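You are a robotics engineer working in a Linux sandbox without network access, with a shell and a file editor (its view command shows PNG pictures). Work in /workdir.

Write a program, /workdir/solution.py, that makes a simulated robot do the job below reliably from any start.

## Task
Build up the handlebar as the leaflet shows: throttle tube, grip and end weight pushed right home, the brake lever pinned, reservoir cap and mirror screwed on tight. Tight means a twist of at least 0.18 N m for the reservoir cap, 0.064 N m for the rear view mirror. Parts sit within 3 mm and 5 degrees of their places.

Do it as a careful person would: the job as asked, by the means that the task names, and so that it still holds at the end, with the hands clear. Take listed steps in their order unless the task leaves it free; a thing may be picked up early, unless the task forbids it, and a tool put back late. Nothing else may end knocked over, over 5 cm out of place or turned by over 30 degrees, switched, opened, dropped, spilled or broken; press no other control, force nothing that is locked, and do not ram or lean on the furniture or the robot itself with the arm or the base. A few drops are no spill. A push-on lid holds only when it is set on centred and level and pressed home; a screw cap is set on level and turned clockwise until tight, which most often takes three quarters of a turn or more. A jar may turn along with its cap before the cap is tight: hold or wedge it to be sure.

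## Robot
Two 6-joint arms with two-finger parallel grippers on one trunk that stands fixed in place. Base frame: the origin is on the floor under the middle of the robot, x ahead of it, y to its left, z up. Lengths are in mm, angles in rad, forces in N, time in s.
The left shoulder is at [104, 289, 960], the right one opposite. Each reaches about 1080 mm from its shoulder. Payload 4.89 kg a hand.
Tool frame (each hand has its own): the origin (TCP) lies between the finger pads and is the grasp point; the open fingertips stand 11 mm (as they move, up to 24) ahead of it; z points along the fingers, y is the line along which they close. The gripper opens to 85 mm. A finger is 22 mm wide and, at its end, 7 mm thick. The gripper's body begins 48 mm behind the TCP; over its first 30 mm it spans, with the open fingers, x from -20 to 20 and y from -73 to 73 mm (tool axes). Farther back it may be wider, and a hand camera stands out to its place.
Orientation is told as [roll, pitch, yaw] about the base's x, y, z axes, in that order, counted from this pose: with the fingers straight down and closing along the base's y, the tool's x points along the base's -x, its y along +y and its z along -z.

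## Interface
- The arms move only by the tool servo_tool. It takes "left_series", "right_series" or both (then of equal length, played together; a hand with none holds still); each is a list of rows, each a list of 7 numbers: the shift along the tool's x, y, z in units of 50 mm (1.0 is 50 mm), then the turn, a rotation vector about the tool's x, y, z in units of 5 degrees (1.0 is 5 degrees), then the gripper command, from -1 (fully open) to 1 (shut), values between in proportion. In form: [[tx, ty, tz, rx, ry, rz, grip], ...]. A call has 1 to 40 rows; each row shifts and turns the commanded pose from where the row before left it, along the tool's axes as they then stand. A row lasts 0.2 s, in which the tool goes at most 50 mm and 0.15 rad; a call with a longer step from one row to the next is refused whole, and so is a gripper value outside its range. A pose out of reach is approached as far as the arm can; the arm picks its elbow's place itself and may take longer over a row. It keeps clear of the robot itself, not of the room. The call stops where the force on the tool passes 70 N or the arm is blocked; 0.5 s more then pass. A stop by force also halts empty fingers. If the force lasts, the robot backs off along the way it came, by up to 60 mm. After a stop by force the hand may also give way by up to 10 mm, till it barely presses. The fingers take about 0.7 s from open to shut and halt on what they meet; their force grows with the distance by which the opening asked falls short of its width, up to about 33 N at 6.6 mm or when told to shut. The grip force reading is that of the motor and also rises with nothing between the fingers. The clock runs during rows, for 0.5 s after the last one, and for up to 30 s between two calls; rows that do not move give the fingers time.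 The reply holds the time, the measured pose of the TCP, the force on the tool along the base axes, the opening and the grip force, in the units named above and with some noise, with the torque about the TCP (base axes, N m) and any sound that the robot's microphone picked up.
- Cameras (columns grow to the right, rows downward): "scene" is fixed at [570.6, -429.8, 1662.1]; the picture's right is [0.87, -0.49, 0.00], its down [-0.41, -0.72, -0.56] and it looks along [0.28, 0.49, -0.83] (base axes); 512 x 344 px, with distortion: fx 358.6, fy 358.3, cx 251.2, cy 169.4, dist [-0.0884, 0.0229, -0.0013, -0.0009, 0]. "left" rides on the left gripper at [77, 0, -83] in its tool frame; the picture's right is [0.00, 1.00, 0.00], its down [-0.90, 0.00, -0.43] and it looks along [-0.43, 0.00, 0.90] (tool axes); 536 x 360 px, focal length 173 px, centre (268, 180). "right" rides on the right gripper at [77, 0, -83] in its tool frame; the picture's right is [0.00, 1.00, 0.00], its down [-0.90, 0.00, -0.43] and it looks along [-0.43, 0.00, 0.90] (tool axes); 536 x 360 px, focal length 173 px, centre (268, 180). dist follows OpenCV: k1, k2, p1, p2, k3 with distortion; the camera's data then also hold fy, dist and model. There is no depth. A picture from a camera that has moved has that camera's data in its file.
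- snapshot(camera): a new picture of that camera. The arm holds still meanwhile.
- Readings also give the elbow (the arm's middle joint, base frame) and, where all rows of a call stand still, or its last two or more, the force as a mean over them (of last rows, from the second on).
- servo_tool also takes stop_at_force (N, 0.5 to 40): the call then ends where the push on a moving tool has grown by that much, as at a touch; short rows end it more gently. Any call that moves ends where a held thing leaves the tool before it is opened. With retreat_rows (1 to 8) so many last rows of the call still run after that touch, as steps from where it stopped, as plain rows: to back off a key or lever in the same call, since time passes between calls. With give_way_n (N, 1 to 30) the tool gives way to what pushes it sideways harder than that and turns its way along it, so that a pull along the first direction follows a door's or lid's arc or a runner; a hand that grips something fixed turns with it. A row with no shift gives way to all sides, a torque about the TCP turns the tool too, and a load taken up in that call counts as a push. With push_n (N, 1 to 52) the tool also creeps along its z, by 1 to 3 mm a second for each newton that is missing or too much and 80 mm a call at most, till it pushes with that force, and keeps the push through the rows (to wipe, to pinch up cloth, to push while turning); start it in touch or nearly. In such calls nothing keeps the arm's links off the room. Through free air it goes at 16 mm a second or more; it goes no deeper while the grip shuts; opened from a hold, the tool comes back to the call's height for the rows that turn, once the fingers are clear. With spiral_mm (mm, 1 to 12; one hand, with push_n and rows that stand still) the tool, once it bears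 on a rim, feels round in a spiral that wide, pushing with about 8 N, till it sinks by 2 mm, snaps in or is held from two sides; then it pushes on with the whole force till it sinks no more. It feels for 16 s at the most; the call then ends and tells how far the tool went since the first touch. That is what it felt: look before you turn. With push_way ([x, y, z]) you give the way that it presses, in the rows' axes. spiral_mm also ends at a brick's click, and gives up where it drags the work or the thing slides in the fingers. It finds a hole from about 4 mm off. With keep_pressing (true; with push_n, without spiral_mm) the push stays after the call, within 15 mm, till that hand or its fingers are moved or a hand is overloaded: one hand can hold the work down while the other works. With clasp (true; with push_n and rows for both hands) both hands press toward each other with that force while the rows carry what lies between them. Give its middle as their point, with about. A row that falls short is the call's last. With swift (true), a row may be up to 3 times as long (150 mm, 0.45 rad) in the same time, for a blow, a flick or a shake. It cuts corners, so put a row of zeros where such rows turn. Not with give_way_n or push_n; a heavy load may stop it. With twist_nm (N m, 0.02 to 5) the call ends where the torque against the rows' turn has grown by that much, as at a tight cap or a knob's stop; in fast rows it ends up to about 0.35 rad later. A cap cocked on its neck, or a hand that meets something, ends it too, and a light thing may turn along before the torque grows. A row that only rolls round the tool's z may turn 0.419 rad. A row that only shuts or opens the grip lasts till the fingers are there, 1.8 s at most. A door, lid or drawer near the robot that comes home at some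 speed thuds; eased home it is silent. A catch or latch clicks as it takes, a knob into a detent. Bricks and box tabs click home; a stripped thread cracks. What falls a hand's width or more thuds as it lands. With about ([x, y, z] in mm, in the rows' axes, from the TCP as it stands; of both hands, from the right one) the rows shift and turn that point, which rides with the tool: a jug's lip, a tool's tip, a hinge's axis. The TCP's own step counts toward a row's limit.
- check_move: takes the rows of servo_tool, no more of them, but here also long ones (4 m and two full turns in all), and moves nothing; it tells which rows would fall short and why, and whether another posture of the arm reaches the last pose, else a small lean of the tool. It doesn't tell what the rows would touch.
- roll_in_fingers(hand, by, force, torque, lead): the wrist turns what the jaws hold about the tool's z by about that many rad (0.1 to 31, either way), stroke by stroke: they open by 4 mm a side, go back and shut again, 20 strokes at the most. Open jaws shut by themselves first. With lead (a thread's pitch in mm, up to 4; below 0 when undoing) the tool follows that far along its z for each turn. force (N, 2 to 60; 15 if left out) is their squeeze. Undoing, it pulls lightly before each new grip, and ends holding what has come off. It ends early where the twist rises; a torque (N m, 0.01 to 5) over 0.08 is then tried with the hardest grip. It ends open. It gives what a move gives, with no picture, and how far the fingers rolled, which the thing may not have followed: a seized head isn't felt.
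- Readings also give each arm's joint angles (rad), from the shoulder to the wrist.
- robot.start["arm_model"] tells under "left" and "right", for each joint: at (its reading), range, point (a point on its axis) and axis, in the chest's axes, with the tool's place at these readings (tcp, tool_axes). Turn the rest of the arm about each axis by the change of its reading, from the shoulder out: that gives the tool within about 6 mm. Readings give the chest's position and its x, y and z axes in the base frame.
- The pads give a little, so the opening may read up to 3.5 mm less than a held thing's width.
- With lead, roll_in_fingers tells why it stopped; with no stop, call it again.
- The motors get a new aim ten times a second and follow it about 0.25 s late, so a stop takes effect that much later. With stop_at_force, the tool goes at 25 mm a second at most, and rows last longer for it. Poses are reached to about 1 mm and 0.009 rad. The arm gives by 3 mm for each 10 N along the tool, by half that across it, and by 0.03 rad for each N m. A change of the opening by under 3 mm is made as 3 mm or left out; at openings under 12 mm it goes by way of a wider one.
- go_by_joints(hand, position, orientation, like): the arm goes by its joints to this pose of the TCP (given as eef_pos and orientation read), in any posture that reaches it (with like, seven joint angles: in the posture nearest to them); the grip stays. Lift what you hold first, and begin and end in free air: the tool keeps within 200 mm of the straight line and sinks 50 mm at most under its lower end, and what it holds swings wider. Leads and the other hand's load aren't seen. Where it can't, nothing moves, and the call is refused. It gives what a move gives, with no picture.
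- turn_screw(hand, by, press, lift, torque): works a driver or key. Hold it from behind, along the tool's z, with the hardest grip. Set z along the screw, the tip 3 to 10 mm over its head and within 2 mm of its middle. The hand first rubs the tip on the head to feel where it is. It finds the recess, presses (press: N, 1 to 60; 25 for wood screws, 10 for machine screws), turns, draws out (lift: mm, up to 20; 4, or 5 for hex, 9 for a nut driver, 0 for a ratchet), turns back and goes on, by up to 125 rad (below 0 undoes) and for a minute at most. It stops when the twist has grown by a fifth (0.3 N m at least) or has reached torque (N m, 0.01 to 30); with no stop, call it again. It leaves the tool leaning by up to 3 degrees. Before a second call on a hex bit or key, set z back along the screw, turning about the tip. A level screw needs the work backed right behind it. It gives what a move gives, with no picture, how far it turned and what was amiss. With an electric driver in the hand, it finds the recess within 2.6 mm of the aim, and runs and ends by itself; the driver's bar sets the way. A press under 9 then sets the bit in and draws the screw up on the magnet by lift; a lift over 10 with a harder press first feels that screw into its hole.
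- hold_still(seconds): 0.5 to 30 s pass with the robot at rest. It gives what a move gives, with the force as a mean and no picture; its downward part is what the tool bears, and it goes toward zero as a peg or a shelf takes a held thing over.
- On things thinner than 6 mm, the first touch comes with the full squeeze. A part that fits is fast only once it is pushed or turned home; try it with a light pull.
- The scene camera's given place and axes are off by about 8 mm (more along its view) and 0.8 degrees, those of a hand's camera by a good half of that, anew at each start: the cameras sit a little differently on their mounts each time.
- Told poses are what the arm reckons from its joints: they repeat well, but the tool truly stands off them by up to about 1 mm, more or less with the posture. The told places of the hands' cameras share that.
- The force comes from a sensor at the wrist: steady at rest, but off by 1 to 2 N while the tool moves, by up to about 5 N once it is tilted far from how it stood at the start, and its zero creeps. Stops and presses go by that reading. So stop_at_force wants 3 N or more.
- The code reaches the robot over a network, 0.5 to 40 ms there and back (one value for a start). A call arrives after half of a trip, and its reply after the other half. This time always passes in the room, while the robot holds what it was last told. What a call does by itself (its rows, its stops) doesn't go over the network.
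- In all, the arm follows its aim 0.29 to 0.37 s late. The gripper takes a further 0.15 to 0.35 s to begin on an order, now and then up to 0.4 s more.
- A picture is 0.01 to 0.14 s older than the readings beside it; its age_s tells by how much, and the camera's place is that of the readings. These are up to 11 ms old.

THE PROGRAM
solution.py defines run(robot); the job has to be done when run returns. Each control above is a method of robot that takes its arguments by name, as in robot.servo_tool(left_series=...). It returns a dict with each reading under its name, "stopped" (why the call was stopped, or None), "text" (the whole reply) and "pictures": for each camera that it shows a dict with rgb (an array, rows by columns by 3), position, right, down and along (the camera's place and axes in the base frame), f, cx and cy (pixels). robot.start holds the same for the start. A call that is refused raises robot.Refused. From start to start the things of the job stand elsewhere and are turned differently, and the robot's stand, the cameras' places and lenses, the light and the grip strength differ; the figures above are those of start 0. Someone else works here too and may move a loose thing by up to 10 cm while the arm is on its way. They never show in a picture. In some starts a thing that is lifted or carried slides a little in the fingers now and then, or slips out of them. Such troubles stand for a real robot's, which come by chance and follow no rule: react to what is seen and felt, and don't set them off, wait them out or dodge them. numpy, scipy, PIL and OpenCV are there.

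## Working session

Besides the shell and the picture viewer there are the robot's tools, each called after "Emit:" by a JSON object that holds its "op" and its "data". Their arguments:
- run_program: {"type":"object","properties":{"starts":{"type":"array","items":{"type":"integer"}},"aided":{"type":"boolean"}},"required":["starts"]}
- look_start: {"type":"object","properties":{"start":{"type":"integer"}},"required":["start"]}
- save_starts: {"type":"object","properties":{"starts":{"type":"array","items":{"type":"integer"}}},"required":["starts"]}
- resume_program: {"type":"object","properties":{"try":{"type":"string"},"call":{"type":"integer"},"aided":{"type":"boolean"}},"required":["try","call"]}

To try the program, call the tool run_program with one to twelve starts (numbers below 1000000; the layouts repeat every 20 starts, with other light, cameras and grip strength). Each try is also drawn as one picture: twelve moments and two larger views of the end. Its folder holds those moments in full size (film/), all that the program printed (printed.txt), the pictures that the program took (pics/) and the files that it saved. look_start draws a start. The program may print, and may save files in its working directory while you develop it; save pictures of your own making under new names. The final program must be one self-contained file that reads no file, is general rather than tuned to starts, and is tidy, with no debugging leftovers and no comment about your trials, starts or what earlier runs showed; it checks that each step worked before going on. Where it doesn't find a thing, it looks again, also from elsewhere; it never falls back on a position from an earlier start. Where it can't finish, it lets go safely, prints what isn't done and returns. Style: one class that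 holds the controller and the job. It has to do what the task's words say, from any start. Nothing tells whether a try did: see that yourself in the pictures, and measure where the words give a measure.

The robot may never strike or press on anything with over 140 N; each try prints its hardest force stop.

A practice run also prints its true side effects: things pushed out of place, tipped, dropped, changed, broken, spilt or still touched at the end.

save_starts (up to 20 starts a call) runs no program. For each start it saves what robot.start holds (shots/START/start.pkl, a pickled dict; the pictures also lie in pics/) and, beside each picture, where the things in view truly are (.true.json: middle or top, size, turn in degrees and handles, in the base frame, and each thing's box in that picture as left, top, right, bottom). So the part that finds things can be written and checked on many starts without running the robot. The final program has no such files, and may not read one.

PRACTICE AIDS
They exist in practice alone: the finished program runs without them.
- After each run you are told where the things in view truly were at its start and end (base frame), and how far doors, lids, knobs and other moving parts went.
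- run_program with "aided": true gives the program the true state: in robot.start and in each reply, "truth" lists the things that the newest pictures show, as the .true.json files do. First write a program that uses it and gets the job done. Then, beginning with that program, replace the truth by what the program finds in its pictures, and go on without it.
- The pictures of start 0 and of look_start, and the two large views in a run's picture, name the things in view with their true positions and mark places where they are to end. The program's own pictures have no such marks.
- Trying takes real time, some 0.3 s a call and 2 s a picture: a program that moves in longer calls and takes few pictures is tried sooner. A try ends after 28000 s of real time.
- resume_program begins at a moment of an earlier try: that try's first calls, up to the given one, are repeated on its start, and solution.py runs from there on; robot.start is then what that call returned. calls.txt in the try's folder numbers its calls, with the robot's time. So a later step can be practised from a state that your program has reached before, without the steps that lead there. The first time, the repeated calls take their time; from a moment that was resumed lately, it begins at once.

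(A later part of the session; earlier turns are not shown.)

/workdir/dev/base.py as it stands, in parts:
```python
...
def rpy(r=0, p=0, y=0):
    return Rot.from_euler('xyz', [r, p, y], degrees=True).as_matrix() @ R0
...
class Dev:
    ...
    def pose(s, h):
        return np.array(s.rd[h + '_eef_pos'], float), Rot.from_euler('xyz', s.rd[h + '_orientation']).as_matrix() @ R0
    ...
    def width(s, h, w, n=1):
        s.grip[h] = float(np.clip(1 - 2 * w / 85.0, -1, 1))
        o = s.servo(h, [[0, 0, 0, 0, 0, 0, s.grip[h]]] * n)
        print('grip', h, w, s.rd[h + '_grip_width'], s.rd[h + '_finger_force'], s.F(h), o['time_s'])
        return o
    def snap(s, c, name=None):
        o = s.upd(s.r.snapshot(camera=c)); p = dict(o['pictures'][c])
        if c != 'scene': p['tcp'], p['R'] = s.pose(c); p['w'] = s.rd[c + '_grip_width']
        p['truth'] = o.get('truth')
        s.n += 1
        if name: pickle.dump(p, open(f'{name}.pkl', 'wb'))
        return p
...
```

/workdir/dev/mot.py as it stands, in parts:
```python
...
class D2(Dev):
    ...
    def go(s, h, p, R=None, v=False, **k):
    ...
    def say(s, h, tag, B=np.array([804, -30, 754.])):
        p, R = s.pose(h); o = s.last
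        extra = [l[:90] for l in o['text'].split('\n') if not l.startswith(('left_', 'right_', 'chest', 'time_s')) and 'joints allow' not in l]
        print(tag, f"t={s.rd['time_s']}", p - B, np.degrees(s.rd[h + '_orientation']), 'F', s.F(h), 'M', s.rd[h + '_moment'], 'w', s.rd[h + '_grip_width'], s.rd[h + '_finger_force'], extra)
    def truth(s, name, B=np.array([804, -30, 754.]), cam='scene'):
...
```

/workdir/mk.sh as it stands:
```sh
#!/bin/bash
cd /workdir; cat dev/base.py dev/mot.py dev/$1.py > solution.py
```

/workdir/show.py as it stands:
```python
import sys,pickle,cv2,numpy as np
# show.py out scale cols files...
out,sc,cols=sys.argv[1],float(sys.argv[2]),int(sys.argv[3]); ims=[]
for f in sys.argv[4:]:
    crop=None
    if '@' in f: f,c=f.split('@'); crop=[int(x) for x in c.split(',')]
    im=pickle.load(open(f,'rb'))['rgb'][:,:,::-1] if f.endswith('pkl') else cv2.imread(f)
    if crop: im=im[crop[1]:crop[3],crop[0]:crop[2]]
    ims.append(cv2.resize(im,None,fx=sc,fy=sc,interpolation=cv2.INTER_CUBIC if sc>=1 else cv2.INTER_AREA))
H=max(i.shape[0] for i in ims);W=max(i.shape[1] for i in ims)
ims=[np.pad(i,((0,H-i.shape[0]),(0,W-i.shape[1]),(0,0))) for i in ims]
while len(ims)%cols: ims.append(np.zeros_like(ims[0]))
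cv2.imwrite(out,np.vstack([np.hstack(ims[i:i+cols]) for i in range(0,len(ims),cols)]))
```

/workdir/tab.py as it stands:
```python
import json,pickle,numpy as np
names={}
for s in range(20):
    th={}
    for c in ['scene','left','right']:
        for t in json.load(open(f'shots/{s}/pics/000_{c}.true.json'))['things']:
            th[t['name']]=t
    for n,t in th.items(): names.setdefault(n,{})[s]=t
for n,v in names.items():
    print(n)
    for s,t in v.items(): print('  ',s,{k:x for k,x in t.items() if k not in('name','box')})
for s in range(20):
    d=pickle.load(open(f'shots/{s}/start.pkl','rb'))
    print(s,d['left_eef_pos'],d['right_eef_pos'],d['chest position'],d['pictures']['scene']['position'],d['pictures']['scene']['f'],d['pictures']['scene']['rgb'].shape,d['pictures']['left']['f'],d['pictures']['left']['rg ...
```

```bash
cd /workdir; cut -c1-330 runs/016_start9/printed.txt | head -60; python3 show.py v/a.png 3.5 3 $(for n in p0 p1 p3 p4 p5 p6; do echo runs/016_start9/$n.pkl@180,100,360,280; done); python3 show.py v/b.png 3.5 3 $(for n in d0 dw43 dw39 dw36 dw30 dw20; do echo runs/016_start9/$n.pkl@160,120,340,300; done)
```

```text
[ 0.26  0.   -0.97]
grip right 30 30.4 0.0 [ 0.  -0.2  0.4] 181.2
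grip right 0 13.1 38.4 [ 0.3 -0.7  0.1] 185.0
gripped t=185.0 [165.1 -84.9  32.7] [  0.   -15.13  -0.29] F [ 0.3 -0.7  0.1] M [0.1, 0.02, 0.02] w 13.1 38.4 []
   TRUE pivot pin [170. -85.   2.] -118.0 2 [-14.  18.]
   TRUE pivot pin [170. -85. 141.] -117.0 2 [125. 157.]
above t=189.3 [ 38.2  51.7 139.1] [  0.11 -14.78  -0.4 ] F [-0.4  0.   0.2] M [0.0, -0.06, 0.0] w 12.9 38.8 ['taken']
   TRUE pivot pin [ 43.  51. 108.] -118.0 2 [ 92. 125.]
spiral t=197.9 [ 33.7  51.2 129.2] [ -0.69 -15.64  -0.17] F [-0.3 -0.6  1. ] M [0.0, -0.07, 0.0] w 12.9 39.2 ['the right tool went since the first touch: [-4.6, -0.2, -7.1]', 'stopped in row 10 (right hand): it sank and bears again, or is held from two sides; the co']
time_s: 197.9
left_eef_pos: [604.8, 370.3, 1054.7]
left_orientation: [-0.003, 0.001, -1.569]
left_contact_force: [-0.4, -0.1, 0.1]
left_mean force: [-0.02, -0.07, 0.04]
left_moment: [0.03, -0.06, -0.01]
left_grip_width: 54.7
left_finger_force: 0.1
left_joint angles: [-0.155, 0.115, 0.0, 1.676, 1.785, 1.573, -1.724]
left_elbow: [108.9, 420.9, 1382.0]
right_eef_pos: [837.7, 21.2, 883.2]
right_orient
   TRUE brake lever [ 53. -22.  80.] -90.0 0 [72. 88.]
   TRUE pivot pin [ 40.  51. 100.] -121.0 5 [ 83. 116.]
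grip right 24 23.7 0.0 [0.  0.3 0.3] 199.3
   TRUE brake lever [ 53. -22.  78.] -90.0 2 [67. 89.]
   TRUE pivot pin [ 38.  51. 100.] -123.0 14 [ 82. 118.]
grip right 0 0.0 31.1 [ 0.1 -0.1 -0.2] 201.8
pressed t=204.4 [ 41.   50.4 138.8] [ 0.   -0.29 -0.17] F [0.5 0.2 1.7] M [-0.02, -0.01, 0.0] w 0.0 28.5 ['stopped in row 1 (right hand): the force on the tool changed by as much as was asked; the ']
   TRUE brake lever [ 52. -21.  79.] -90.0 0 [71. 88.]
   TRUE pivot pin [38. 50. 99.] -124.0 14 [ 81. 116.]
grip left 60 60.7 0.0 [-0.1  0.  -0.1] 213.2
grip left 43 42.8 0.1 [-0.4  0.1  0.6] 216.8
grip left 39 38.9 0.1 [-0.4  0.   0.5] 218.0
grip left 36 35.6 0.1 [-0.3  0.2  0.2] 219.8
grip left 33 32.9 0.1 [-0.2  0.1  0.3] 220.9
grip left 30 29.7 0.0 [-0.3  0.1  0.4] 222.1
grip left 27 26.9 0.1 [-0.3  0.   0.4] 223.9
grip left 24 23.7 0.1 [-0.4  0.1  0.3] 225.1
grip left 20 19.6 0.1 [-0.4  0.2  0.3] 226.2
grip left 50 49.7 0.0 [-0.4 -0.1  0.2] 227.8
   TRUE rubber diaphragm [-71. 314.   6.] -175.0 0 [ 0. 12.]
   TRUE diaphragm plate [  9. 350.   5.] 178.0 0 [ 0. 11.]
```

View /workdir/v/a.png

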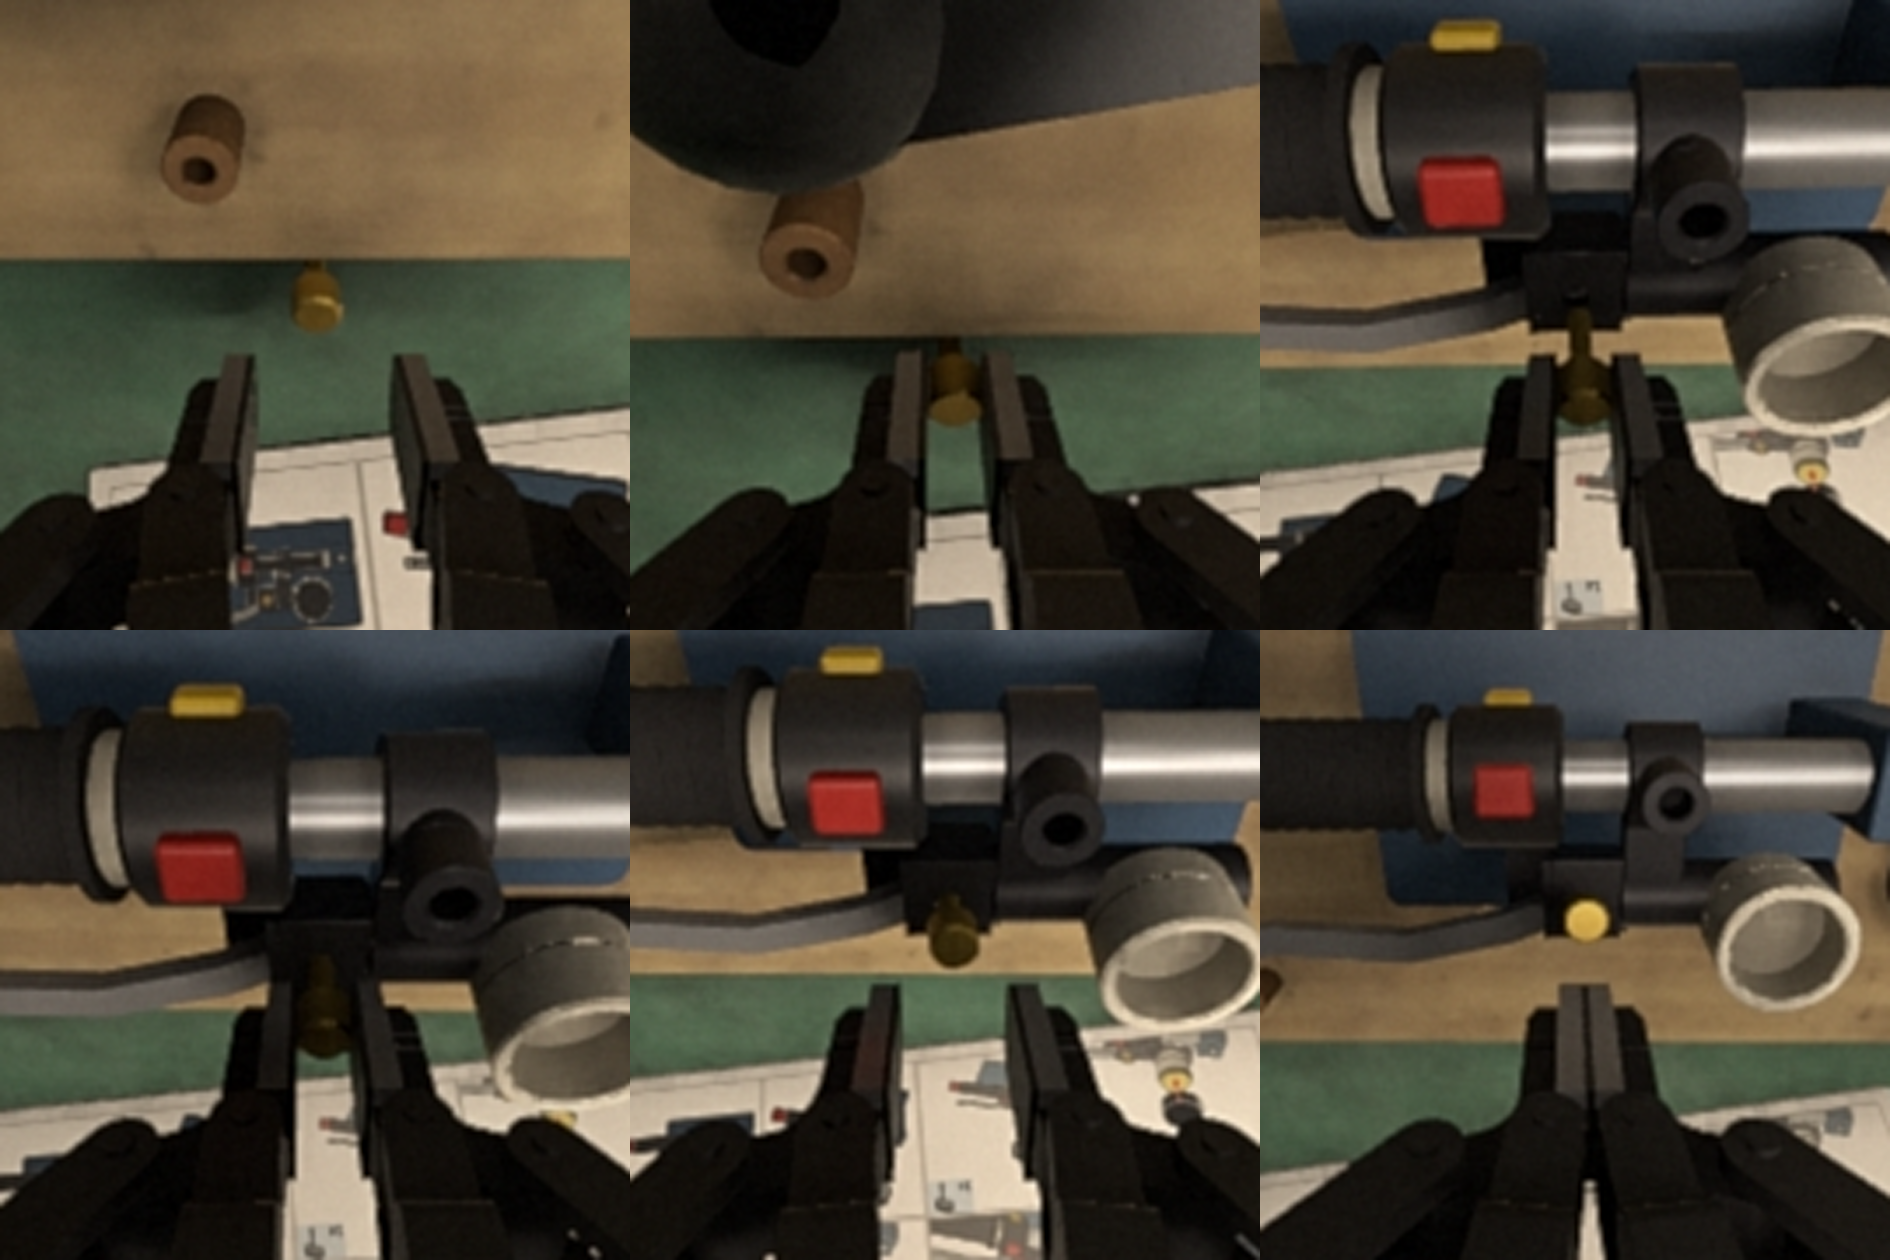

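View /workdir/v/b.png

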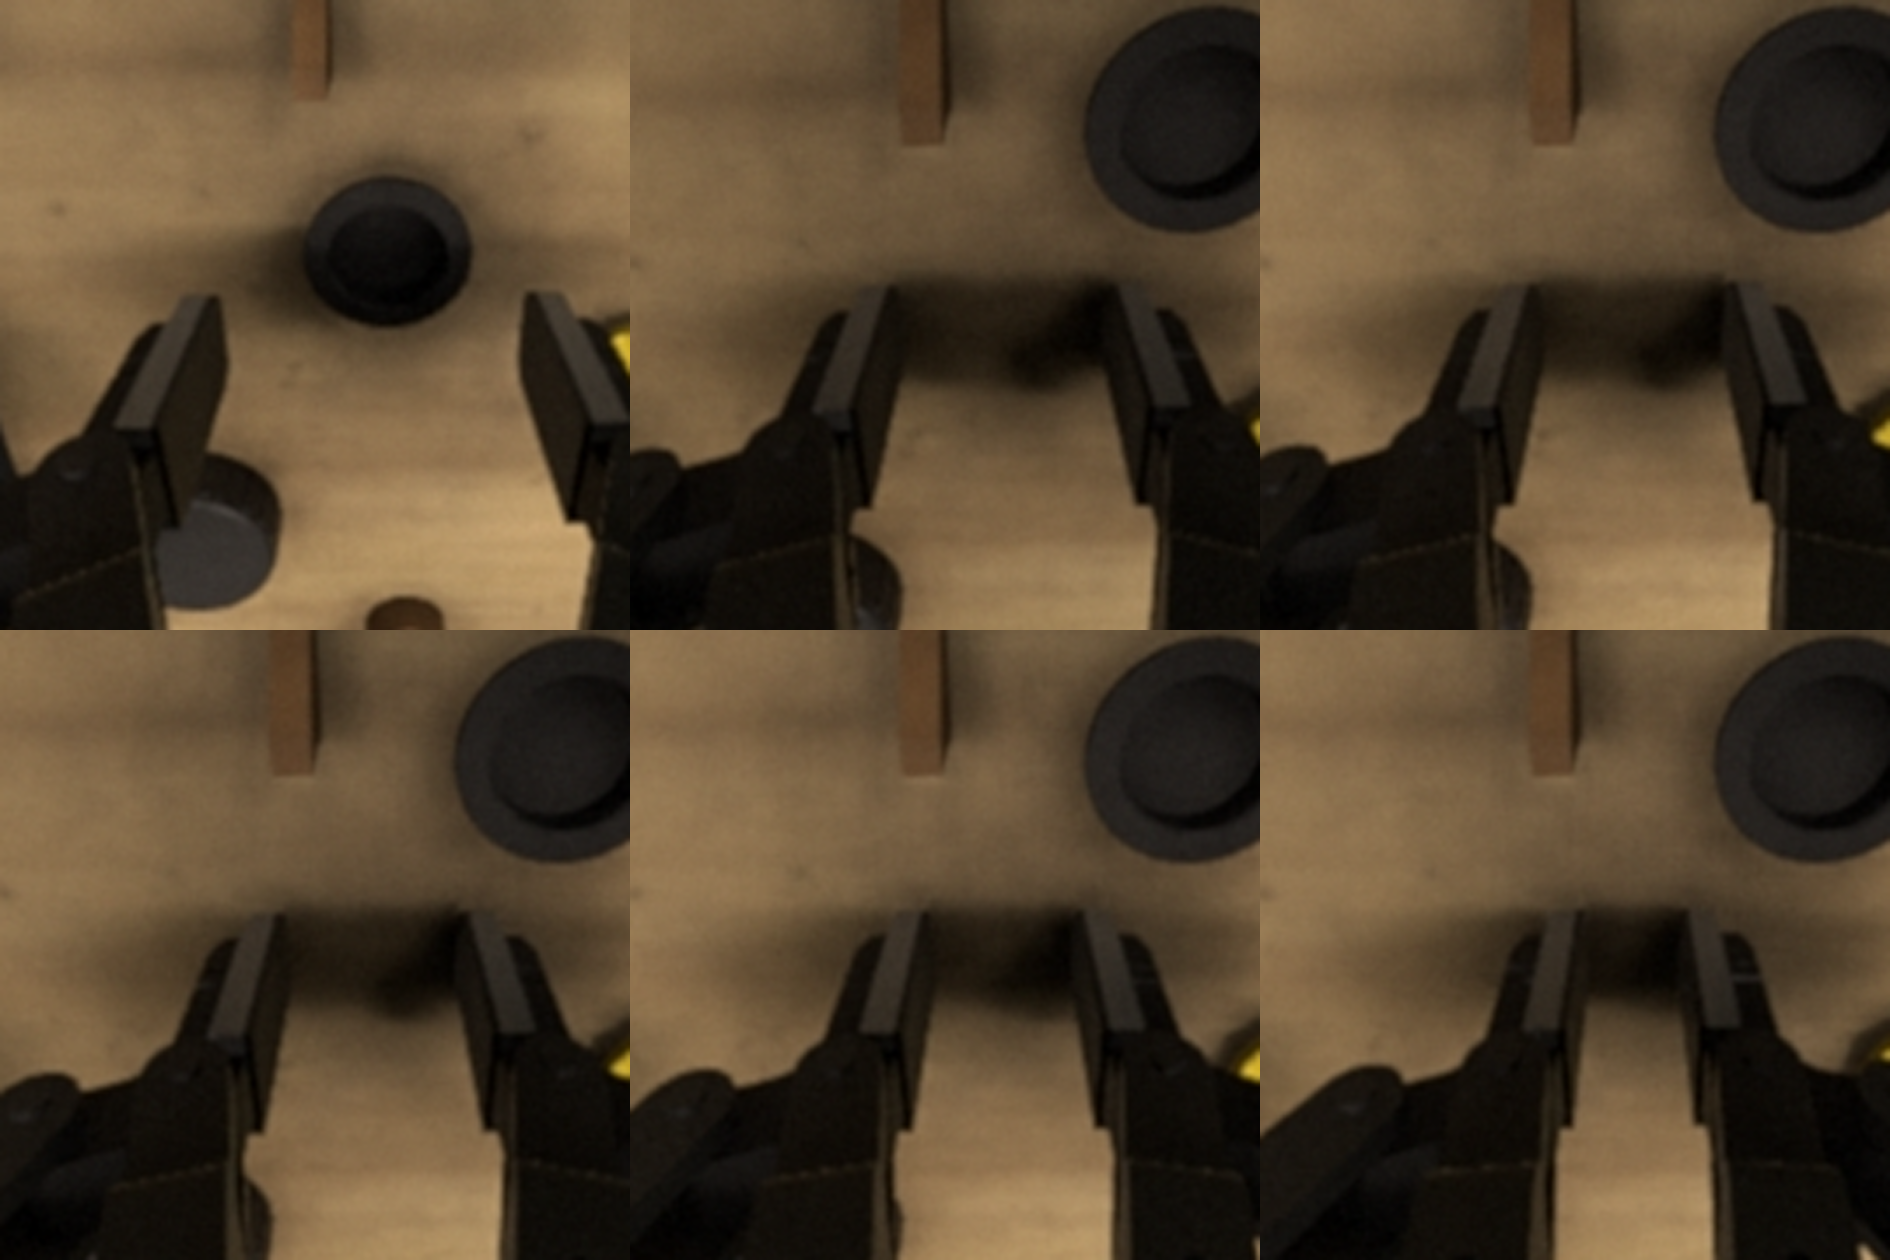

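```bash
cd /workdir; grep -n " 162.9 " runs/015_start9/calls.txt; cat > dev/e14.py <<'EOF'
def run(robot):
    d = D2(robot); B = np.array([804, -30, 754.]); h = 'right'; L = 'left'
    p, R = d.pose(h)
    d.go(h, p + [3, -3, 0], R); d.go(h, p + [3, 8, 0], R, step=1, stop_at_force=4); d.say(h, 'back wall'); p = d.pose(h)[0]
    d.go(h, p + [-8, 0, 0], R, step=1, stop_at_force=4); d.say(h, 'side wall'); d.truth('lever')
    d.width(h, 25); d.truth('lever'); d.go(h, d.pose(h)[0] + [0, 0, 50], R)
    d.go(h, B + [41 - 4.3, -27 + 4.3, 118], rpy(0, 0, -90)); d.snap(h, 'l7')
    R = rpy(0, 0, -90); R = Rot.from_euler('y', -15, degrees=True).as_matrix() @ R
    R = rpy(0, -15, 0); head = np.array([170, -85, 13.]); off = -18 * R[:, 2]
    d.go(h, B + [41, -27, 170], rpy(0, 0, -90)); d.go(h, B + head + off + [0, 0, 100], R); d.width(h, 30); d.go(h, B + head + off + [0, 0, 30], R); d.go(h, B + head + off, R); d.width(h, 0); d.say(h, 'gripped'); d.truth('pin lever')
    d.go(h, B + head + off + [0, 0, 140], R); c = d.truth('pin'); tip = d.pose(h)[0] - B - c + [0, 0, 16]
    d.go(h, B + tip + [40.7, 50, 120], R); d.go(h, B + tip + [40.7, 50, 92], R); d.snap(h, 'p3'); d.say(h, 'above'); d.truth('pin')
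    d.go(h, B + tip + [40.7, 50, 65], R, step=1, stop_at_force=6); d.say(h, 'down'); d.truth('pin lever'); d.snap(h, 'p4')
    d.go(h, B + tip + [40.7, 50, 65], R, step=1, stop_at_force=15); d.say(h, 'down'); d.truth('pin lever')
    d.width(h, 24); d.truth('pin lever'); d.go(h, d.pose(h)[0] + [0, 0, 25]); d.snap(h, 'p5'); d.width(h, 0)
    d.go(h, B + [41, 50, 140], rpy()); d.go(h, B + [41, 50, 110], rpy(), stop_at_force=15); d.say(h, 'pressed'); d.truth('pin lever')
    d.go(h, B + [41, 50, 200], rpy()); d.snap(h, 'p6'); d.go(h, B + [-250, -300, 300], rpy())
    h = L; R = rpy(); d.go(h, B + [-27, 279, 120], R); d.width(h, 60); d.go(h, B + [-27, 279, 50], R); d.snap(h, 'd0'); d.go(h, B + [-27, 279, 25.5], R); c = d.truth('diaph', cam='left')
EOF
./mk.sh e14
```

```text
173:173 162.9 s servo_tool
174:174 162.9 s snapshot
```

Emit:
{"op": "resume_program", "data": {"try": "015_start9", "call": 173, "aided": true}}

```text
start 9: the program ran to its end; ended at 211 s after 44 calls; force stops 0; side effects: none; picture: runs/017_start9/film.png
truly, at the start (base frame, mm): throttle tube middle [709.0, -288.0, 782.0], turned -39.0 degrees; rubber grip middle [709.0, 200.0, 786.0], turned -119.0 degrees; bar end weight middle [689.0, -126.0, 776.0], turned -93.0 degrees; brake lever middle [911.0, -265.0, 770.0], turned -90.0 degrees; pivot pin middle [974.0, -115.0, 756.0], turned -118.0 degrees; rubber diaphragm middle [777.0, 249.0, 760.0], turned -164.0 degrees; diaphragm plate middle [813.0, 320.0, 759.0], turned 178.0 degrees; reservoir cap middle [869.0, 195.0, 763.0], turned -90.0 degrees; rear view mirror middle [929.0, 265.0, 835.0], turned -90.0 degrees
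truly, at the end (base frame, mm): rubber grip middle [805.0, -85.0, 833.0], turned 30.0 degrees; bar end weight middle [805.0, -144.0, 833.0], turned 90.0 degrees; brake lever middle [857.0, -49.0, 832.0], turned -90.0 degrees; pivot pin middle [845.0, 21.0, 839.0], turned -122.0 degrees; rubber diaphragm middle [734.0, 284.0, 760.0], turned -163.0 degrees; diaphragm plate middle [813.0, 320.0, 759.0], turned 178.0 degrees; reservoir cap middle [869.0, 195.0, 763.0], turned -90.0 degrees; rear view mirror middle [929.0, 265.0, 835.0], turned -90.0 degrees; handlebar middle [820.0, -4.0, 812.0], turned -90.0 degrees; handlebar board middle [804.0, -30.0, 761.0], turned -90.0 degrees; handlebar leaflet middle [1142.0, 18.0, 873.0], turned -79.0 degrees
back wall t=165.9 [62.4  4.5 93.6] [ -0.29  -0.11 -74.83] F [ 0.3 -1.1 -0.8] M [0.0, -0.02, 0.02] w 10.8 38.7 ['stopped in row 8 (right hand): the force on the tool changed by as much as was asked; the ']
side wall t=167.6 [59.7  4.  93.5] [ -0.17   0.   -75.11] F [ 0.9 -0.1  0.1] M [0.02, -0.02, -0.06] w 10.8 38.9 ['stopped in row 6 (right hand): the force on the tool changed by as much as was asked; the ']
   TRUE brake lever [ 53. -19.  79.] -89.0 0 [71. 88.]
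grip right 25 24.4 0.0 [ 0.2  0.  -0.1] 168.9
   TRUE brake lever [ 53. -19.  78.] -89.0 2 [68. 89.]
grip right 30 30.4 0.1 [ 0.3  0.1 -0.4] 176.7
grip right 0 12.9 38.4 [ 0.   0.1 -0.2] 180.2
gripped t=180.2 [165.  -85.4  30.4] [  0.   -15.13   0.4 ] F [ 0.   0.1 -0.2] M [-0.03, -0.02, -0.01] w 12.9 38.4 []
   TRUE brake lever [ 53. -19.  78.] -89.0 2 [68. 89.]
   TRUE pivot pin [170. -85.   2.] -118.0 1 [-14.  18.]
   TRUE pivot pin [170. -85. 142.] -118.0 1 [126. 158.]
above t=184.5 [ 35.6  49.7 136.3] [  0.   -15.18  -0.11] F [0.5 0.2 0. ] M [-0.02, 0.07, 0.01] w 12.9 38.6 ['taken']
   TRUE pivot pin [ 40.  50. 108.] -118.0 1 [ 92. 124.]
down t=190.4 [ 36.1  50.6 115.7] [  0.   -15.01  -0.11] F [-0.8 -0.3  0.4] M [0.0, -0.06, 0.01] w 12.9 38.7 ['stopped in row 27 (right hand): the force on the tool changed by as much as was asked; the']
   TRUE brake lever [ 53. -19.  78.] -90.0 2 [68. 89.]
   TRUE pivot pin [41. 50. 87.] -118.0 1 [ 71. 103.]
down t=192.6 [ 36.2  50.6 115.6] [  0.11 -14.78   0.4 ] F [-4.2  0.6 10.2] M [-0.05, 0.15, -0.04] w 12.9 38.8 []
   TRUE brake lever [ 53. -19.  78.] -90.0 2 [67. 89.]
   TRUE pivot pin [41. 51. 87.] -118.0 1 [ 71. 103.]
grip right 24 24.4 0.1 [ 0.  -0.2  0.1] 194.3
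   TRUE brake lever [ 53. -19.  78.] -90.0 2 [68. 89.]
   TRUE pivot pin [41. 51. 85.] -122.0 0 [ 69. 101.]
grip right 0 0.0 31.3 [ 0.  -0.2 -0.1] 196.8
pressed t=199.9 [ 41.1  49.5 124.2] [ 0.23 -0.4  -0.11] F [-0.3  0.6  2.1] M [-0.04, -0.06, 0.02] w 0.0 29.5 ['stopped in row 1 (right hand): the force on the tool changed by as much as was asked; the ']
   TRUE brake lever [ 53. -19.  78.] -90.0 2 [68. 89.]
   TRUE pivot pin [41. 51. 85.] -122.0 0 [ 69. 101.]
grip left 60 60.7 0.1 [-0.1  0.   0.3] 208.7
   TRUE rubber diaphragm [-70. 314.   6.] -163.0 0 [ 0. 12.]
   TRUE diaphragm plate [  9. 350.   5.] 178.0 0 [ 0. 11.]
```

```bash
cd /workdir; python3 show.py v/a.png 4.5 3 runs/017_start9/l7.pkl@200,30,340,170 $(for n in p3 p4 p5 p6; do echo runs/017_start9/$n.pkl@200,120,340,260; done)
```

```text
(no output)
```

View /workdir/v/a.png

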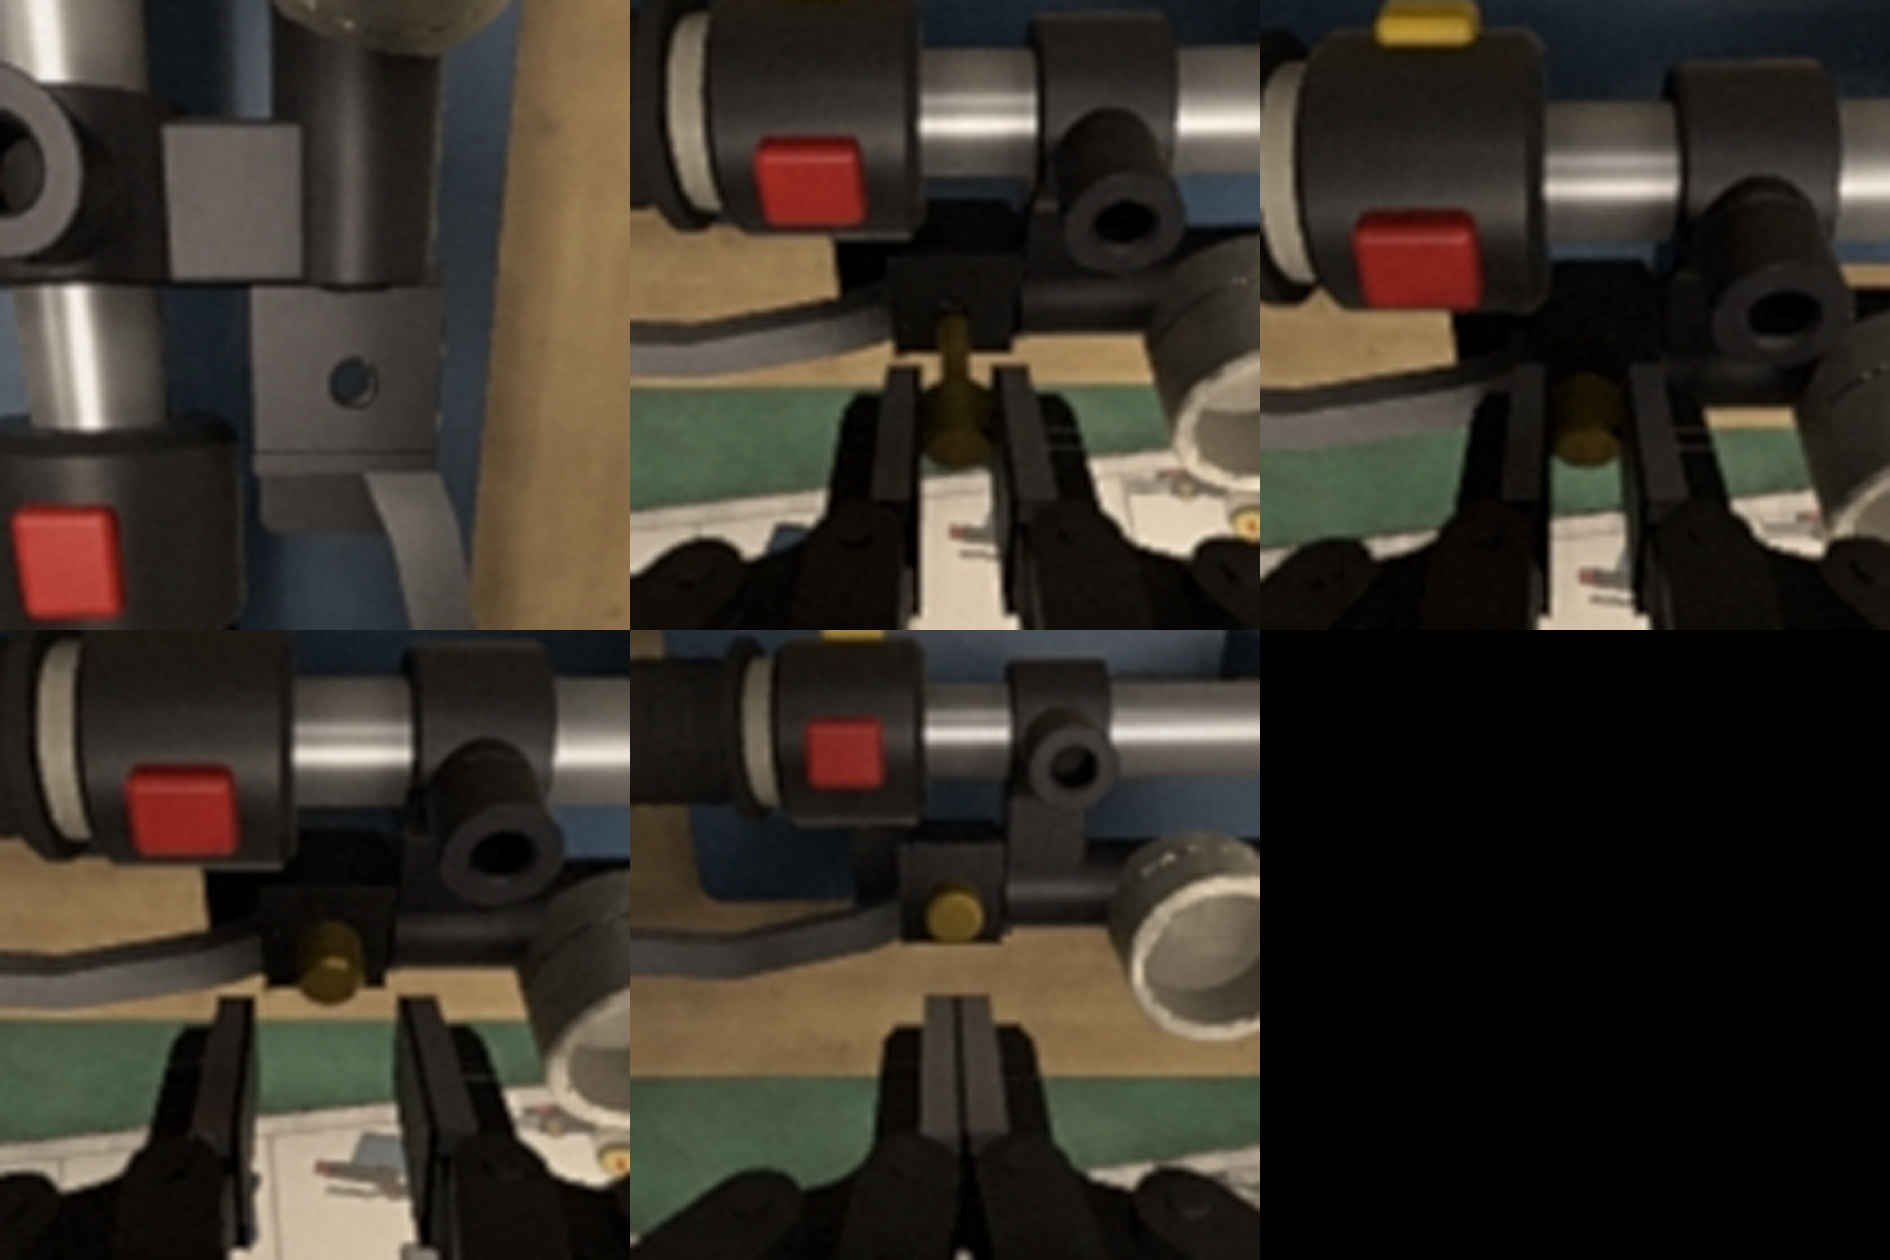

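```bash
cd /workdir; python3 tab.py | grep -A21 -e '^pivot pin' -e '^rubber diaph' -e '^diaphragm plate' -e '^reservoir cap' -e '^rear view'| cut -c1-140 | sed -e "s/'size': [^]]*],//"; tail -4 runs/017_start9/calls.txt; cat > dev/e15.py <<'EOF'
def run(robot):
    d = D2(robot); B = np.array([804, -30, 754.]); h = 'left'; R = rpy()
    d.go(h, B + [-27, 279, 60], R); d.go(h, B + [-70, 314, 60], R); d.go(h, B + [-70, 314, 27], R); d.snap(h, 'd0')
    for w in (43, 39, 36, 33, 30, 27, 24, 20, 50, 36): d.width(h, w, 2); d.snap(h, f'dw{w}')
    d.truth('diaph', cam='left')
    d.go(h, B + [-70, 314, 80], R, step=10); d.truth('diaph', cam='left'); d.snap(h, 'd1')
    d.go(h, B + [-70, 314, 180], R, step=20); d.go(h, B + [44.5, 110, 180], R, step=20); c = d.truth('diaph', cam='left'); d.snap(h, 'd2')
    d.go(h, B + [44.5, 110, 153], R, step=10); d.snap(h, 'd3')
    d.go(h, B + [44.5, 110, 125], R, step=1, stop_at_force=3); d.say(h, 'down'); d.truth('diaph', cam='left'); d.snap(h, 'd4')
    d.width(h, 55); d.truth('diaph', cam='left'); d.go(h, B + [44.5, 110, 180], R); d.snap(h, 'd5')
    d.go(h, B + [9, 350, 180], R); d.width(h, 55); d.go(h, B + [9, 350, 60], R); d.go(h, B + [9, 350, 27], R); c = d.truth('plate', cam='left'); d.snap(h, 'y0')
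    d.width(h, 0); d.say(h, 'plate'); d.go(h, B + [9, 350, 80], R); d.truth('plate', cam='left'); d.snap(h, 'y1')
    d.go(h, B + [9, 350, 180], R);  d.go(h, B + [44.5, 110, 180], R);  d.go(h, B + [44.5, 110, 153], R); d.snap(h, 'y2')
    d.go(h, B + [44.5, 110, 125], R, step=1, stop_at_force=3); d.say(h, 'down'); d.truth('diaph', cam='left'); d.snap(h, 'y3')
    d.width(h, 55); d.truth('diaph', cam='left'); d.go(h, B + [44.5, 110, 180], R); d.snap(h, 'y4')
EOF
./mk.sh e15
```

```text
pivot pin
   0 {'centre': [974.0, 21.0, 756.0],  'yaw': 57.0, 'tilt': 0, 'foot_top_z': [740.0, 772.0]}
   2 {'centre': [972.0, -292.0, 756.0],  'yaw': -57.0, 'tilt': 0, 'foot_top_z': [740.0, 772.0]}
   4 {'centre': [957.0, -104.0, 760.0],  'yaw': 149.0, 'tilt': 90, 'foot_top_z': [754.0, 767.0]}
   5 {'centre': [962.0, -107.0, 760.0],  'yaw': 85.0, 'tilt': 90, 'foot_top_z': [754.0, 767.0]}
   6 {'centre': [960.0, -124.0, 760.0],  'yaw': -147.0, 'tilt': 90, 'foot_top_z': [754.0, 767.0]}
   7 {'centre': [939.0, -212.0, 760.0],  'yaw': -54.0, 'tilt': 90, 'foot_top_z': [754.0, 767.0]}
   8 {'centre': [976.0, -170.0, 756.0],  'yaw': 6.0, 'tilt': 0, 'foot_top_z': [740.0, 772.0]}
   9 {'centre': [974.0, -115.0, 756.0],  'yaw': -118.0, 'tilt': 0, 'foot_top_z': [740.0, 772.0]}
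   10 {'centre': [1009.0, -123.0, 746.0],  'yaw': 82.0, 'tilt': 90, 'foot_top_z': [739.0, 754.0]}
   11 {'centre': [907.0, -216.0, 760.0],  'yaw': -132.0, 'tilt': 90, 'foot_top_z': [754.0, 767.0]}
   12 {'centre': [950.0, -163.0, 760.0],  'yaw': -166.0, 'tilt': 90, 'foot_top_z': [754.0, 767.0]}
   13 {'centre': [967.0, -87.0, 760.0],  'yaw': 180.0, 'tilt': 90, 'foot_top_z': [754.0, 767.0]}
   14 {'centre': [950.0, -63.0, 760.0],  'yaw': 12.0, 'tilt': 90, 'foot_top_z': [754.0, 767.0]}
   15 {'centre': [964.0, -163.0, 760.0],  'yaw': -32.0, 'tilt': 90, 'foot_top_z': [754.0, 767.0]}
   16 {'centre': [913.0, -107.0, 760.0],  'yaw': 40.0, 'tilt': 90, 'foot_top_z': [753.0, 768.0]}
   17 {'centre': [962.0, 12.0, 760.0],  'yaw': 13.0, 'tilt': 90, 'foot_top_z': [754.0, 767.0]}
   18 {'centre': [913.0, -178.0, 760.0],  'yaw': -59.0, 'tilt': 90, 'foot_top_z': [753.0, 768.0]}
   19 {'centre': [921.0, -174.0, 760.0],  'yaw': -30.0, 'tilt': 90, 'foot_top_z': [754.0, 767.0]}
rubber diaphragm
   0 {'centre': [915.0, 468.0, 746.0],  'yaw': -140.0, 'tilt': 0, 'foot_top_z': [740.0, 752.0]}
   1 {'centre': [731.0, 291.0, 754.0],  'yaw': 31.0, 'tilt': 37, 'foot_top_z': [732.0, 775.0]}
   2 {'centre': [792.0, 83.0, 760.0],  'yaw': 144.0, 'tilt': 0, 'foot_top_z': [754.0, 766.0]}
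   3 {'centre': [633.0, 224.0, 756.0],  'yaw': -3.0, 'tilt': 56, 'foot_top_z': [736.0, 777.0]}
   4 {'centre': [632.0, 263.0, 755.0],  'yaw': -83.0, 'tilt': 49, 'foot_top_z': [733.0, 777.0]}
   5 {'centre': [937.0, 175.0, 760.0],  'yaw': 76.0, 'tilt': 0, 'foot_top_z': [754.0, 766.0]}
   6 {'centre': [642.0, 260.0, 760.0],  'yaw': 79.0, 'tilt': 0, 'foot_top_z': [754.0, 766.0]}
   7 {'centre': [718.0, 237.0, 755.0],  'yaw': -115.0, 'tilt': 48, 'foot_top_z': [733.0, 778.0]}
   8 {'centre': [823.0, 374.0, 746.0],  'yaw': 80.0, 'tilt': 0, 'foot_top_z': [740.0, 752.0]}
   9 {'centre': [777.0, 249.0, 760.0],  'yaw': -164.0, 'tilt': 0, 'foot_top_z': [754.0, 766.0]}
   10 {'centre': [886.0, 373.0, 746.0],  'yaw': 59.0, 'tilt': 0, 'foot_top_z': [740.0, 752.0]}
   11 {'centre': [773.0, 103.0, 760.0],  'yaw': -104.0, 'tilt': 0, 'foot_top_z': [754.0, 766.0]}
   12 {'centre': [785.0, 346.0, 748.0],  'yaw': 13.0, 'tilt': 9, 'foot_top_z': [739.0, 758.0]}
   13 {'centre': [950.0, 130.0, 760.0],  'yaw': 30.0, 'tilt': 0, 'foot_top_z': [754.0, 766.0]}
   14 {'centre': [867.0, 338.0, 755.0],  'yaw': -45.0, 'tilt': 44, 'foot_top_z': [731.0, 778.0]}
   15 {'centre': [795.0, 246.0, 760.0],  'yaw': -82.0, 'tilt': 0, 'foot_top_z': [754.0, 766.0]}
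   16 {'centre': [694.0, 274.0, 760.0],  'yaw': 112.0, 'tilt': 0, 'foot_top_z': [754.0, 766.0]}
   17 {'centre': [858.0, 494.0, 760.0],  'yaw': -73.0, 'tilt': 0, 'foot_top_z': [754.0, 766.0]}
   18 {'centre': [945.0, 71.0, 760.0],  'yaw': 172.0, 'tilt': 0, 'foot_top_z': [754.0, 766.0]}
   19 {'centre': [644.0, 53.0, 760.0],  'yaw': -52.0, 'tilt': 0, 'foot_top_z': [754.0, 766.0]}
diaphragm plate
   0 {'centre': [793.0, 416.0, 759.0],  'yaw': -26.0, 'tilt': 0, 'foot_top_z': [754.0, 765.0]}
   1 {'centre': [645.0, 178.0, 759.0],  'yaw': -144.0, 'tilt': 0, 'foot_top_z': [754.0, 765.0]}
   2 {'centre': [802.0, 273.0, 745.0],  'yaw': -21.0, 'tilt': 0, 'foot_top_z': [740.0, 751.0]}
   3 {'centre': [812.0, 353.0, 745.0],  'yaw': 56.0, 'tilt': 0, 'foot_top_z': [740.0, 751.0]}
   4 {'centre': [765.0, 299.0, 759.0],  'yaw': 94.0, 'tilt': 0, 'foot_top_z': [754.0, 765.0]}
   5 {'centre': [714.0, 325.0, 759.0],  'yaw': 153.0, 'tilt': 0, 'foot_top_z': [754.0, 765.0]}
   6 {'centre': [843.0, 317.0, 759.0],  'yaw': -171.0, 'tilt': 0, 'foot_top_z': [754.0, 765.0]}
   7 {'centre': [876.0, 195.0, 759.0],  'yaw': -170.0, 'tilt': 0, 'foot_top_z': [754.0, 765.0]}
   8 {'centre': [645.0, 134.0, 759.0],  'yaw': -64.0, 'tilt': 0, 'foot_top_z': [754.0, 765.0]}
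   9 {'centre': [813.0, 320.0, 759.0],  'yaw': 178.0, 'tilt': 0, 'foot_top_z': [754.0, 765.0]}
   10 {'centre': [879.0, 256.0, 759.0],  'yaw': -79.0, 'tilt': 0, 'foot_top_z': [754.0, 765.0]}
   11 {'centre': [805.0, 224.0, 759.0],  'yaw': 171.0, 'tilt': 0, 'foot_top_z': [754.0, 765.0]}
   12 {'centre': [886.0, 343.0, 748.0],  'yaw': 7.0, 'tilt': 17, 'foot_top_z': [737.0, 760.0]}
   13 {'centre': [744.0, 322.0, 759.0],  'yaw': 129.0, 'tilt': 0, 'foot_top_z': [754.0, 765.0]}
   14 {'centre': [780.0, 216.0, 759.0],  'yaw': -144.0, 'tilt': 0, 'foot_top_z': [754.0, 765.0]}
   15 {'centre': [724.0, 327.0, 759.0],  'yaw': 160.0, 'tilt': 0, 'foot_top_z': [754.0, 765.0]}
   16 {'centre': [774.0, 293.0, 748.0],  'yaw': -168.0, 'tilt': 17, 'foot_top_z': [737.0, 760.0]}
   17 {'centre': [932.0, 330.0, 759.0],  'yaw': 178.0, 'tilt': 0, 'foot_top_z': [754.0, 765.0]}
   18 {'centre': [631.0, 152.0, 753.0],  'yaw': -163.0, 'tilt': 49, 'foot_top_z': [733.0, 773.0]}
   19 {'centre': [865.0, 219.0, 759.0],  'yaw': -20.0, 'tilt': 0, 'foot_top_z': [754.0, 765.0]}
reservoir cap
   0 {'centre': [835.0, 324.0, 763.0],  'yaw': -99.0, 'tilt': 0, 'foot_top_z': [754.0, 772.0]}
   1 {'centre': [869.0, 145.0, 763.0],  'yaw': -90.0, 'tilt': 0, 'foot_top_z': [754.0, 772.0]}
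   2 {'centre': [870.0, 125.0, 763.0],  'yaw': -132.0, 'tilt': 0, 'foot_top_z': [754.0, 772.0]}
   3 {'centre': [835.0, 207.0, 763.0],  'yaw': 39.0, 'tilt': 0, 'foot_top_z': [754.0, 772.0]}
   4 {'centre': [867.0, 219.0, 763.0],  'yaw': 4.0, 'tilt': 0, 'foot_top_z': [754.0, 772.0]}
   5 {'centre': [853.0, 209.0, 763.0],  'yaw': -169.0, 'tilt': 0, 'foot_top_z': [754.0, 772.0]}
   6 {'centre': [864.0, 249.0, 763.0],  'yaw': 152.0, 'tilt': 0, 'foot_top_z': [754.0, 772.0]}
   7 {'centre': [869.0, 95.0, 763.0],  'yaw': -90.0, 'tilt': 0, 'foot_top_z': [754.0, 772.0]}
   8 {'centre': [850.0, 238.0, 763.0],  'yaw': -58.0, 'tilt': 0, 'foot_top_z': [754.0, 772.0]}
   9 {'centre': [869.0, 195.0, 763.0],  'yaw': -90.0, 'tilt': 0, 'foot_top_z': [754.0, 772.0]}
   10 {'centre': [843.0, 186.0, 763.0],  'yaw': -77.0, 'tilt': 0, 'foot_top_z': [754.0, 772.0]}
   11 {'centre': [877.0, 102.0, 763.0],  'yaw': 96.0, 'tilt': 0, 'foot_top_z': [754.0, 772.0]}
   12 {'centre': [869.0, 195.0, 763.0],  'yaw': -90.0, 'tilt': 0, 'foot_top_z': [754.0, 772.0]}
   13 {'centre': [869.0, 195.0, 763.0],  'yaw': -90.0, 'tilt': 0, 'foot_top_z': [754.0, 772.0]}
   14 {'centre': [869.0, 195.0, 763.0],  'yaw': -90.0, 'tilt': 0, 'foot_top_z': [754.0, 772.0]}
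   15 {'centre': [869.0, 195.0, 763.0],  'yaw': -90.0, 'tilt': 0, 'foot_top_z': [754.0, 772.0]}
   16 {'centre': [869.0, 145.0, 763.0],  'yaw': -90.0, 'tilt': 0, 'foot_top_z': [754.0, 772.0]}
   17 {'centre': [842.0, 380.0, 763.0],  'yaw': 90.0, 'tilt': 0, 'foot_top_z': [754.0, 772.0]}
   18 {'centre': [869.0, 95.0, 763.0],  'yaw': -90.0, 'tilt': 0, 'foot_top_z': [754.0, 772.0]}
   19 {'centre': [872.0, 114.0, 763.0],  'yaw': 12.0, 'tilt': 0, 'foot_top_z': [754.0, 772.0]}
rear view mirror
   0 {'centre': [929.0, 365.0, 835.0],  'yaw': -90.0, 'tilt': 0, 'foot_top_z': [755.0, 916.0]}
   1 {'centre': [929.0, 215.0, 835.0],  'yaw': -90.0, 'tilt': 0, 'foot_top_z': [755.0, 916.0]}
   2 {'centre': [929.0, 165.0, 835.0],  'yaw': -90.0, 'tilt': 0, 'foot_top_z': [755.0, 916.0]}
   3 {'centre': [929.0, 265.0, 835.0],  'yaw': -90.0, 'tilt': 0, 'foot_top_z': [755.0, 916.0]}
   4 {'centre': [929.0, 265.0, 835.0],  'yaw': -90.0, 'tilt': 0, 'foot_top_z': [755.0, 916.0]}
   5 {'centre': [929.0, 265.0, 835.0],  'yaw': -90.0, 'tilt': 0, 'foot_top_z': [755.0, 916.0]}
   6 {'centre': [929.0, 265.0, 835.0],  'yaw': -90.0, 'tilt': 0, 'foot_top_z': [755.0, 916.0]}
   7 {'centre': [929.0, 165.0, 835.0],  'yaw': -90.0, 'tilt': 0, 'foot_top_z': [755.0, 916.0]}
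   8 {'centre': [929.0, 265.0, 835.0],  'yaw': -90.0, 'tilt': 0, 'foot_top_z': [755.0, 916.0]}
   9 {'centre': [929.0, 265.0, 835.0],  'yaw': -90.0, 'tilt': 0, 'foot_top_z': [755.0, 916.0]}
   10 {'centre': [929.0, 265.0, 835.0],  'yaw': -90.0, 'tilt': 0, 'foot_top_z': [755.0, 916.0]}
   11 {'centre': [929.0, 165.0, 835.0],  'yaw': -90.0, 'tilt': 0, 'foot_top_z': [755.0, 916.0]}
   12 {'centre': [929.0, 265.0, 835.0],  'yaw': -90.0, 'tilt': 0, 'foot_top_z': [755.0, 916.0]}
   13 {'centre': [929.0, 265.0, 835.0],  'yaw': -90.0, 'tilt': 0, 'foot_top_z': [755.0, 916.0]}
   14 {'centre': [929.0, 265.0, 835.0],  'yaw': -90.0, 'tilt': 0, 'foot_top_z': [755.0, 916.0]}
   15 {'centre': [929.0, 265.0, 835.0],  'yaw': -90.0, 'tilt': 0, 'foot_top_z': [755.0, 916.0]}
   16 {'centre': [929.0, 215.0, 835.0],  'yaw': -90.0, 'tilt': 0, 'foot_top_z': [755.0, 916.0]}
   17 {'centre': [929.0, 465.0, 835.0],  'yaw': -90.0, 'tilt': 0, 'foot_top_z': [755.0, 916.0]}
   18 {'centre': [929.0, 165.0, 835.0],  'yaw': -90.0, 'tilt': 0, 'foot_top_z': [755.0, 916.0]}
   19 {'centre': [929.0, 165.0, 835.0],  'yaw': -90.0, 'tilt': 0, 'foot_top_z': [755.0, 916.0]}
handlebar
214 209.8 s servo_tool
215 209.8 s snapshot
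216 210.7 s servo_tool
217 210.8 s snapshot
```

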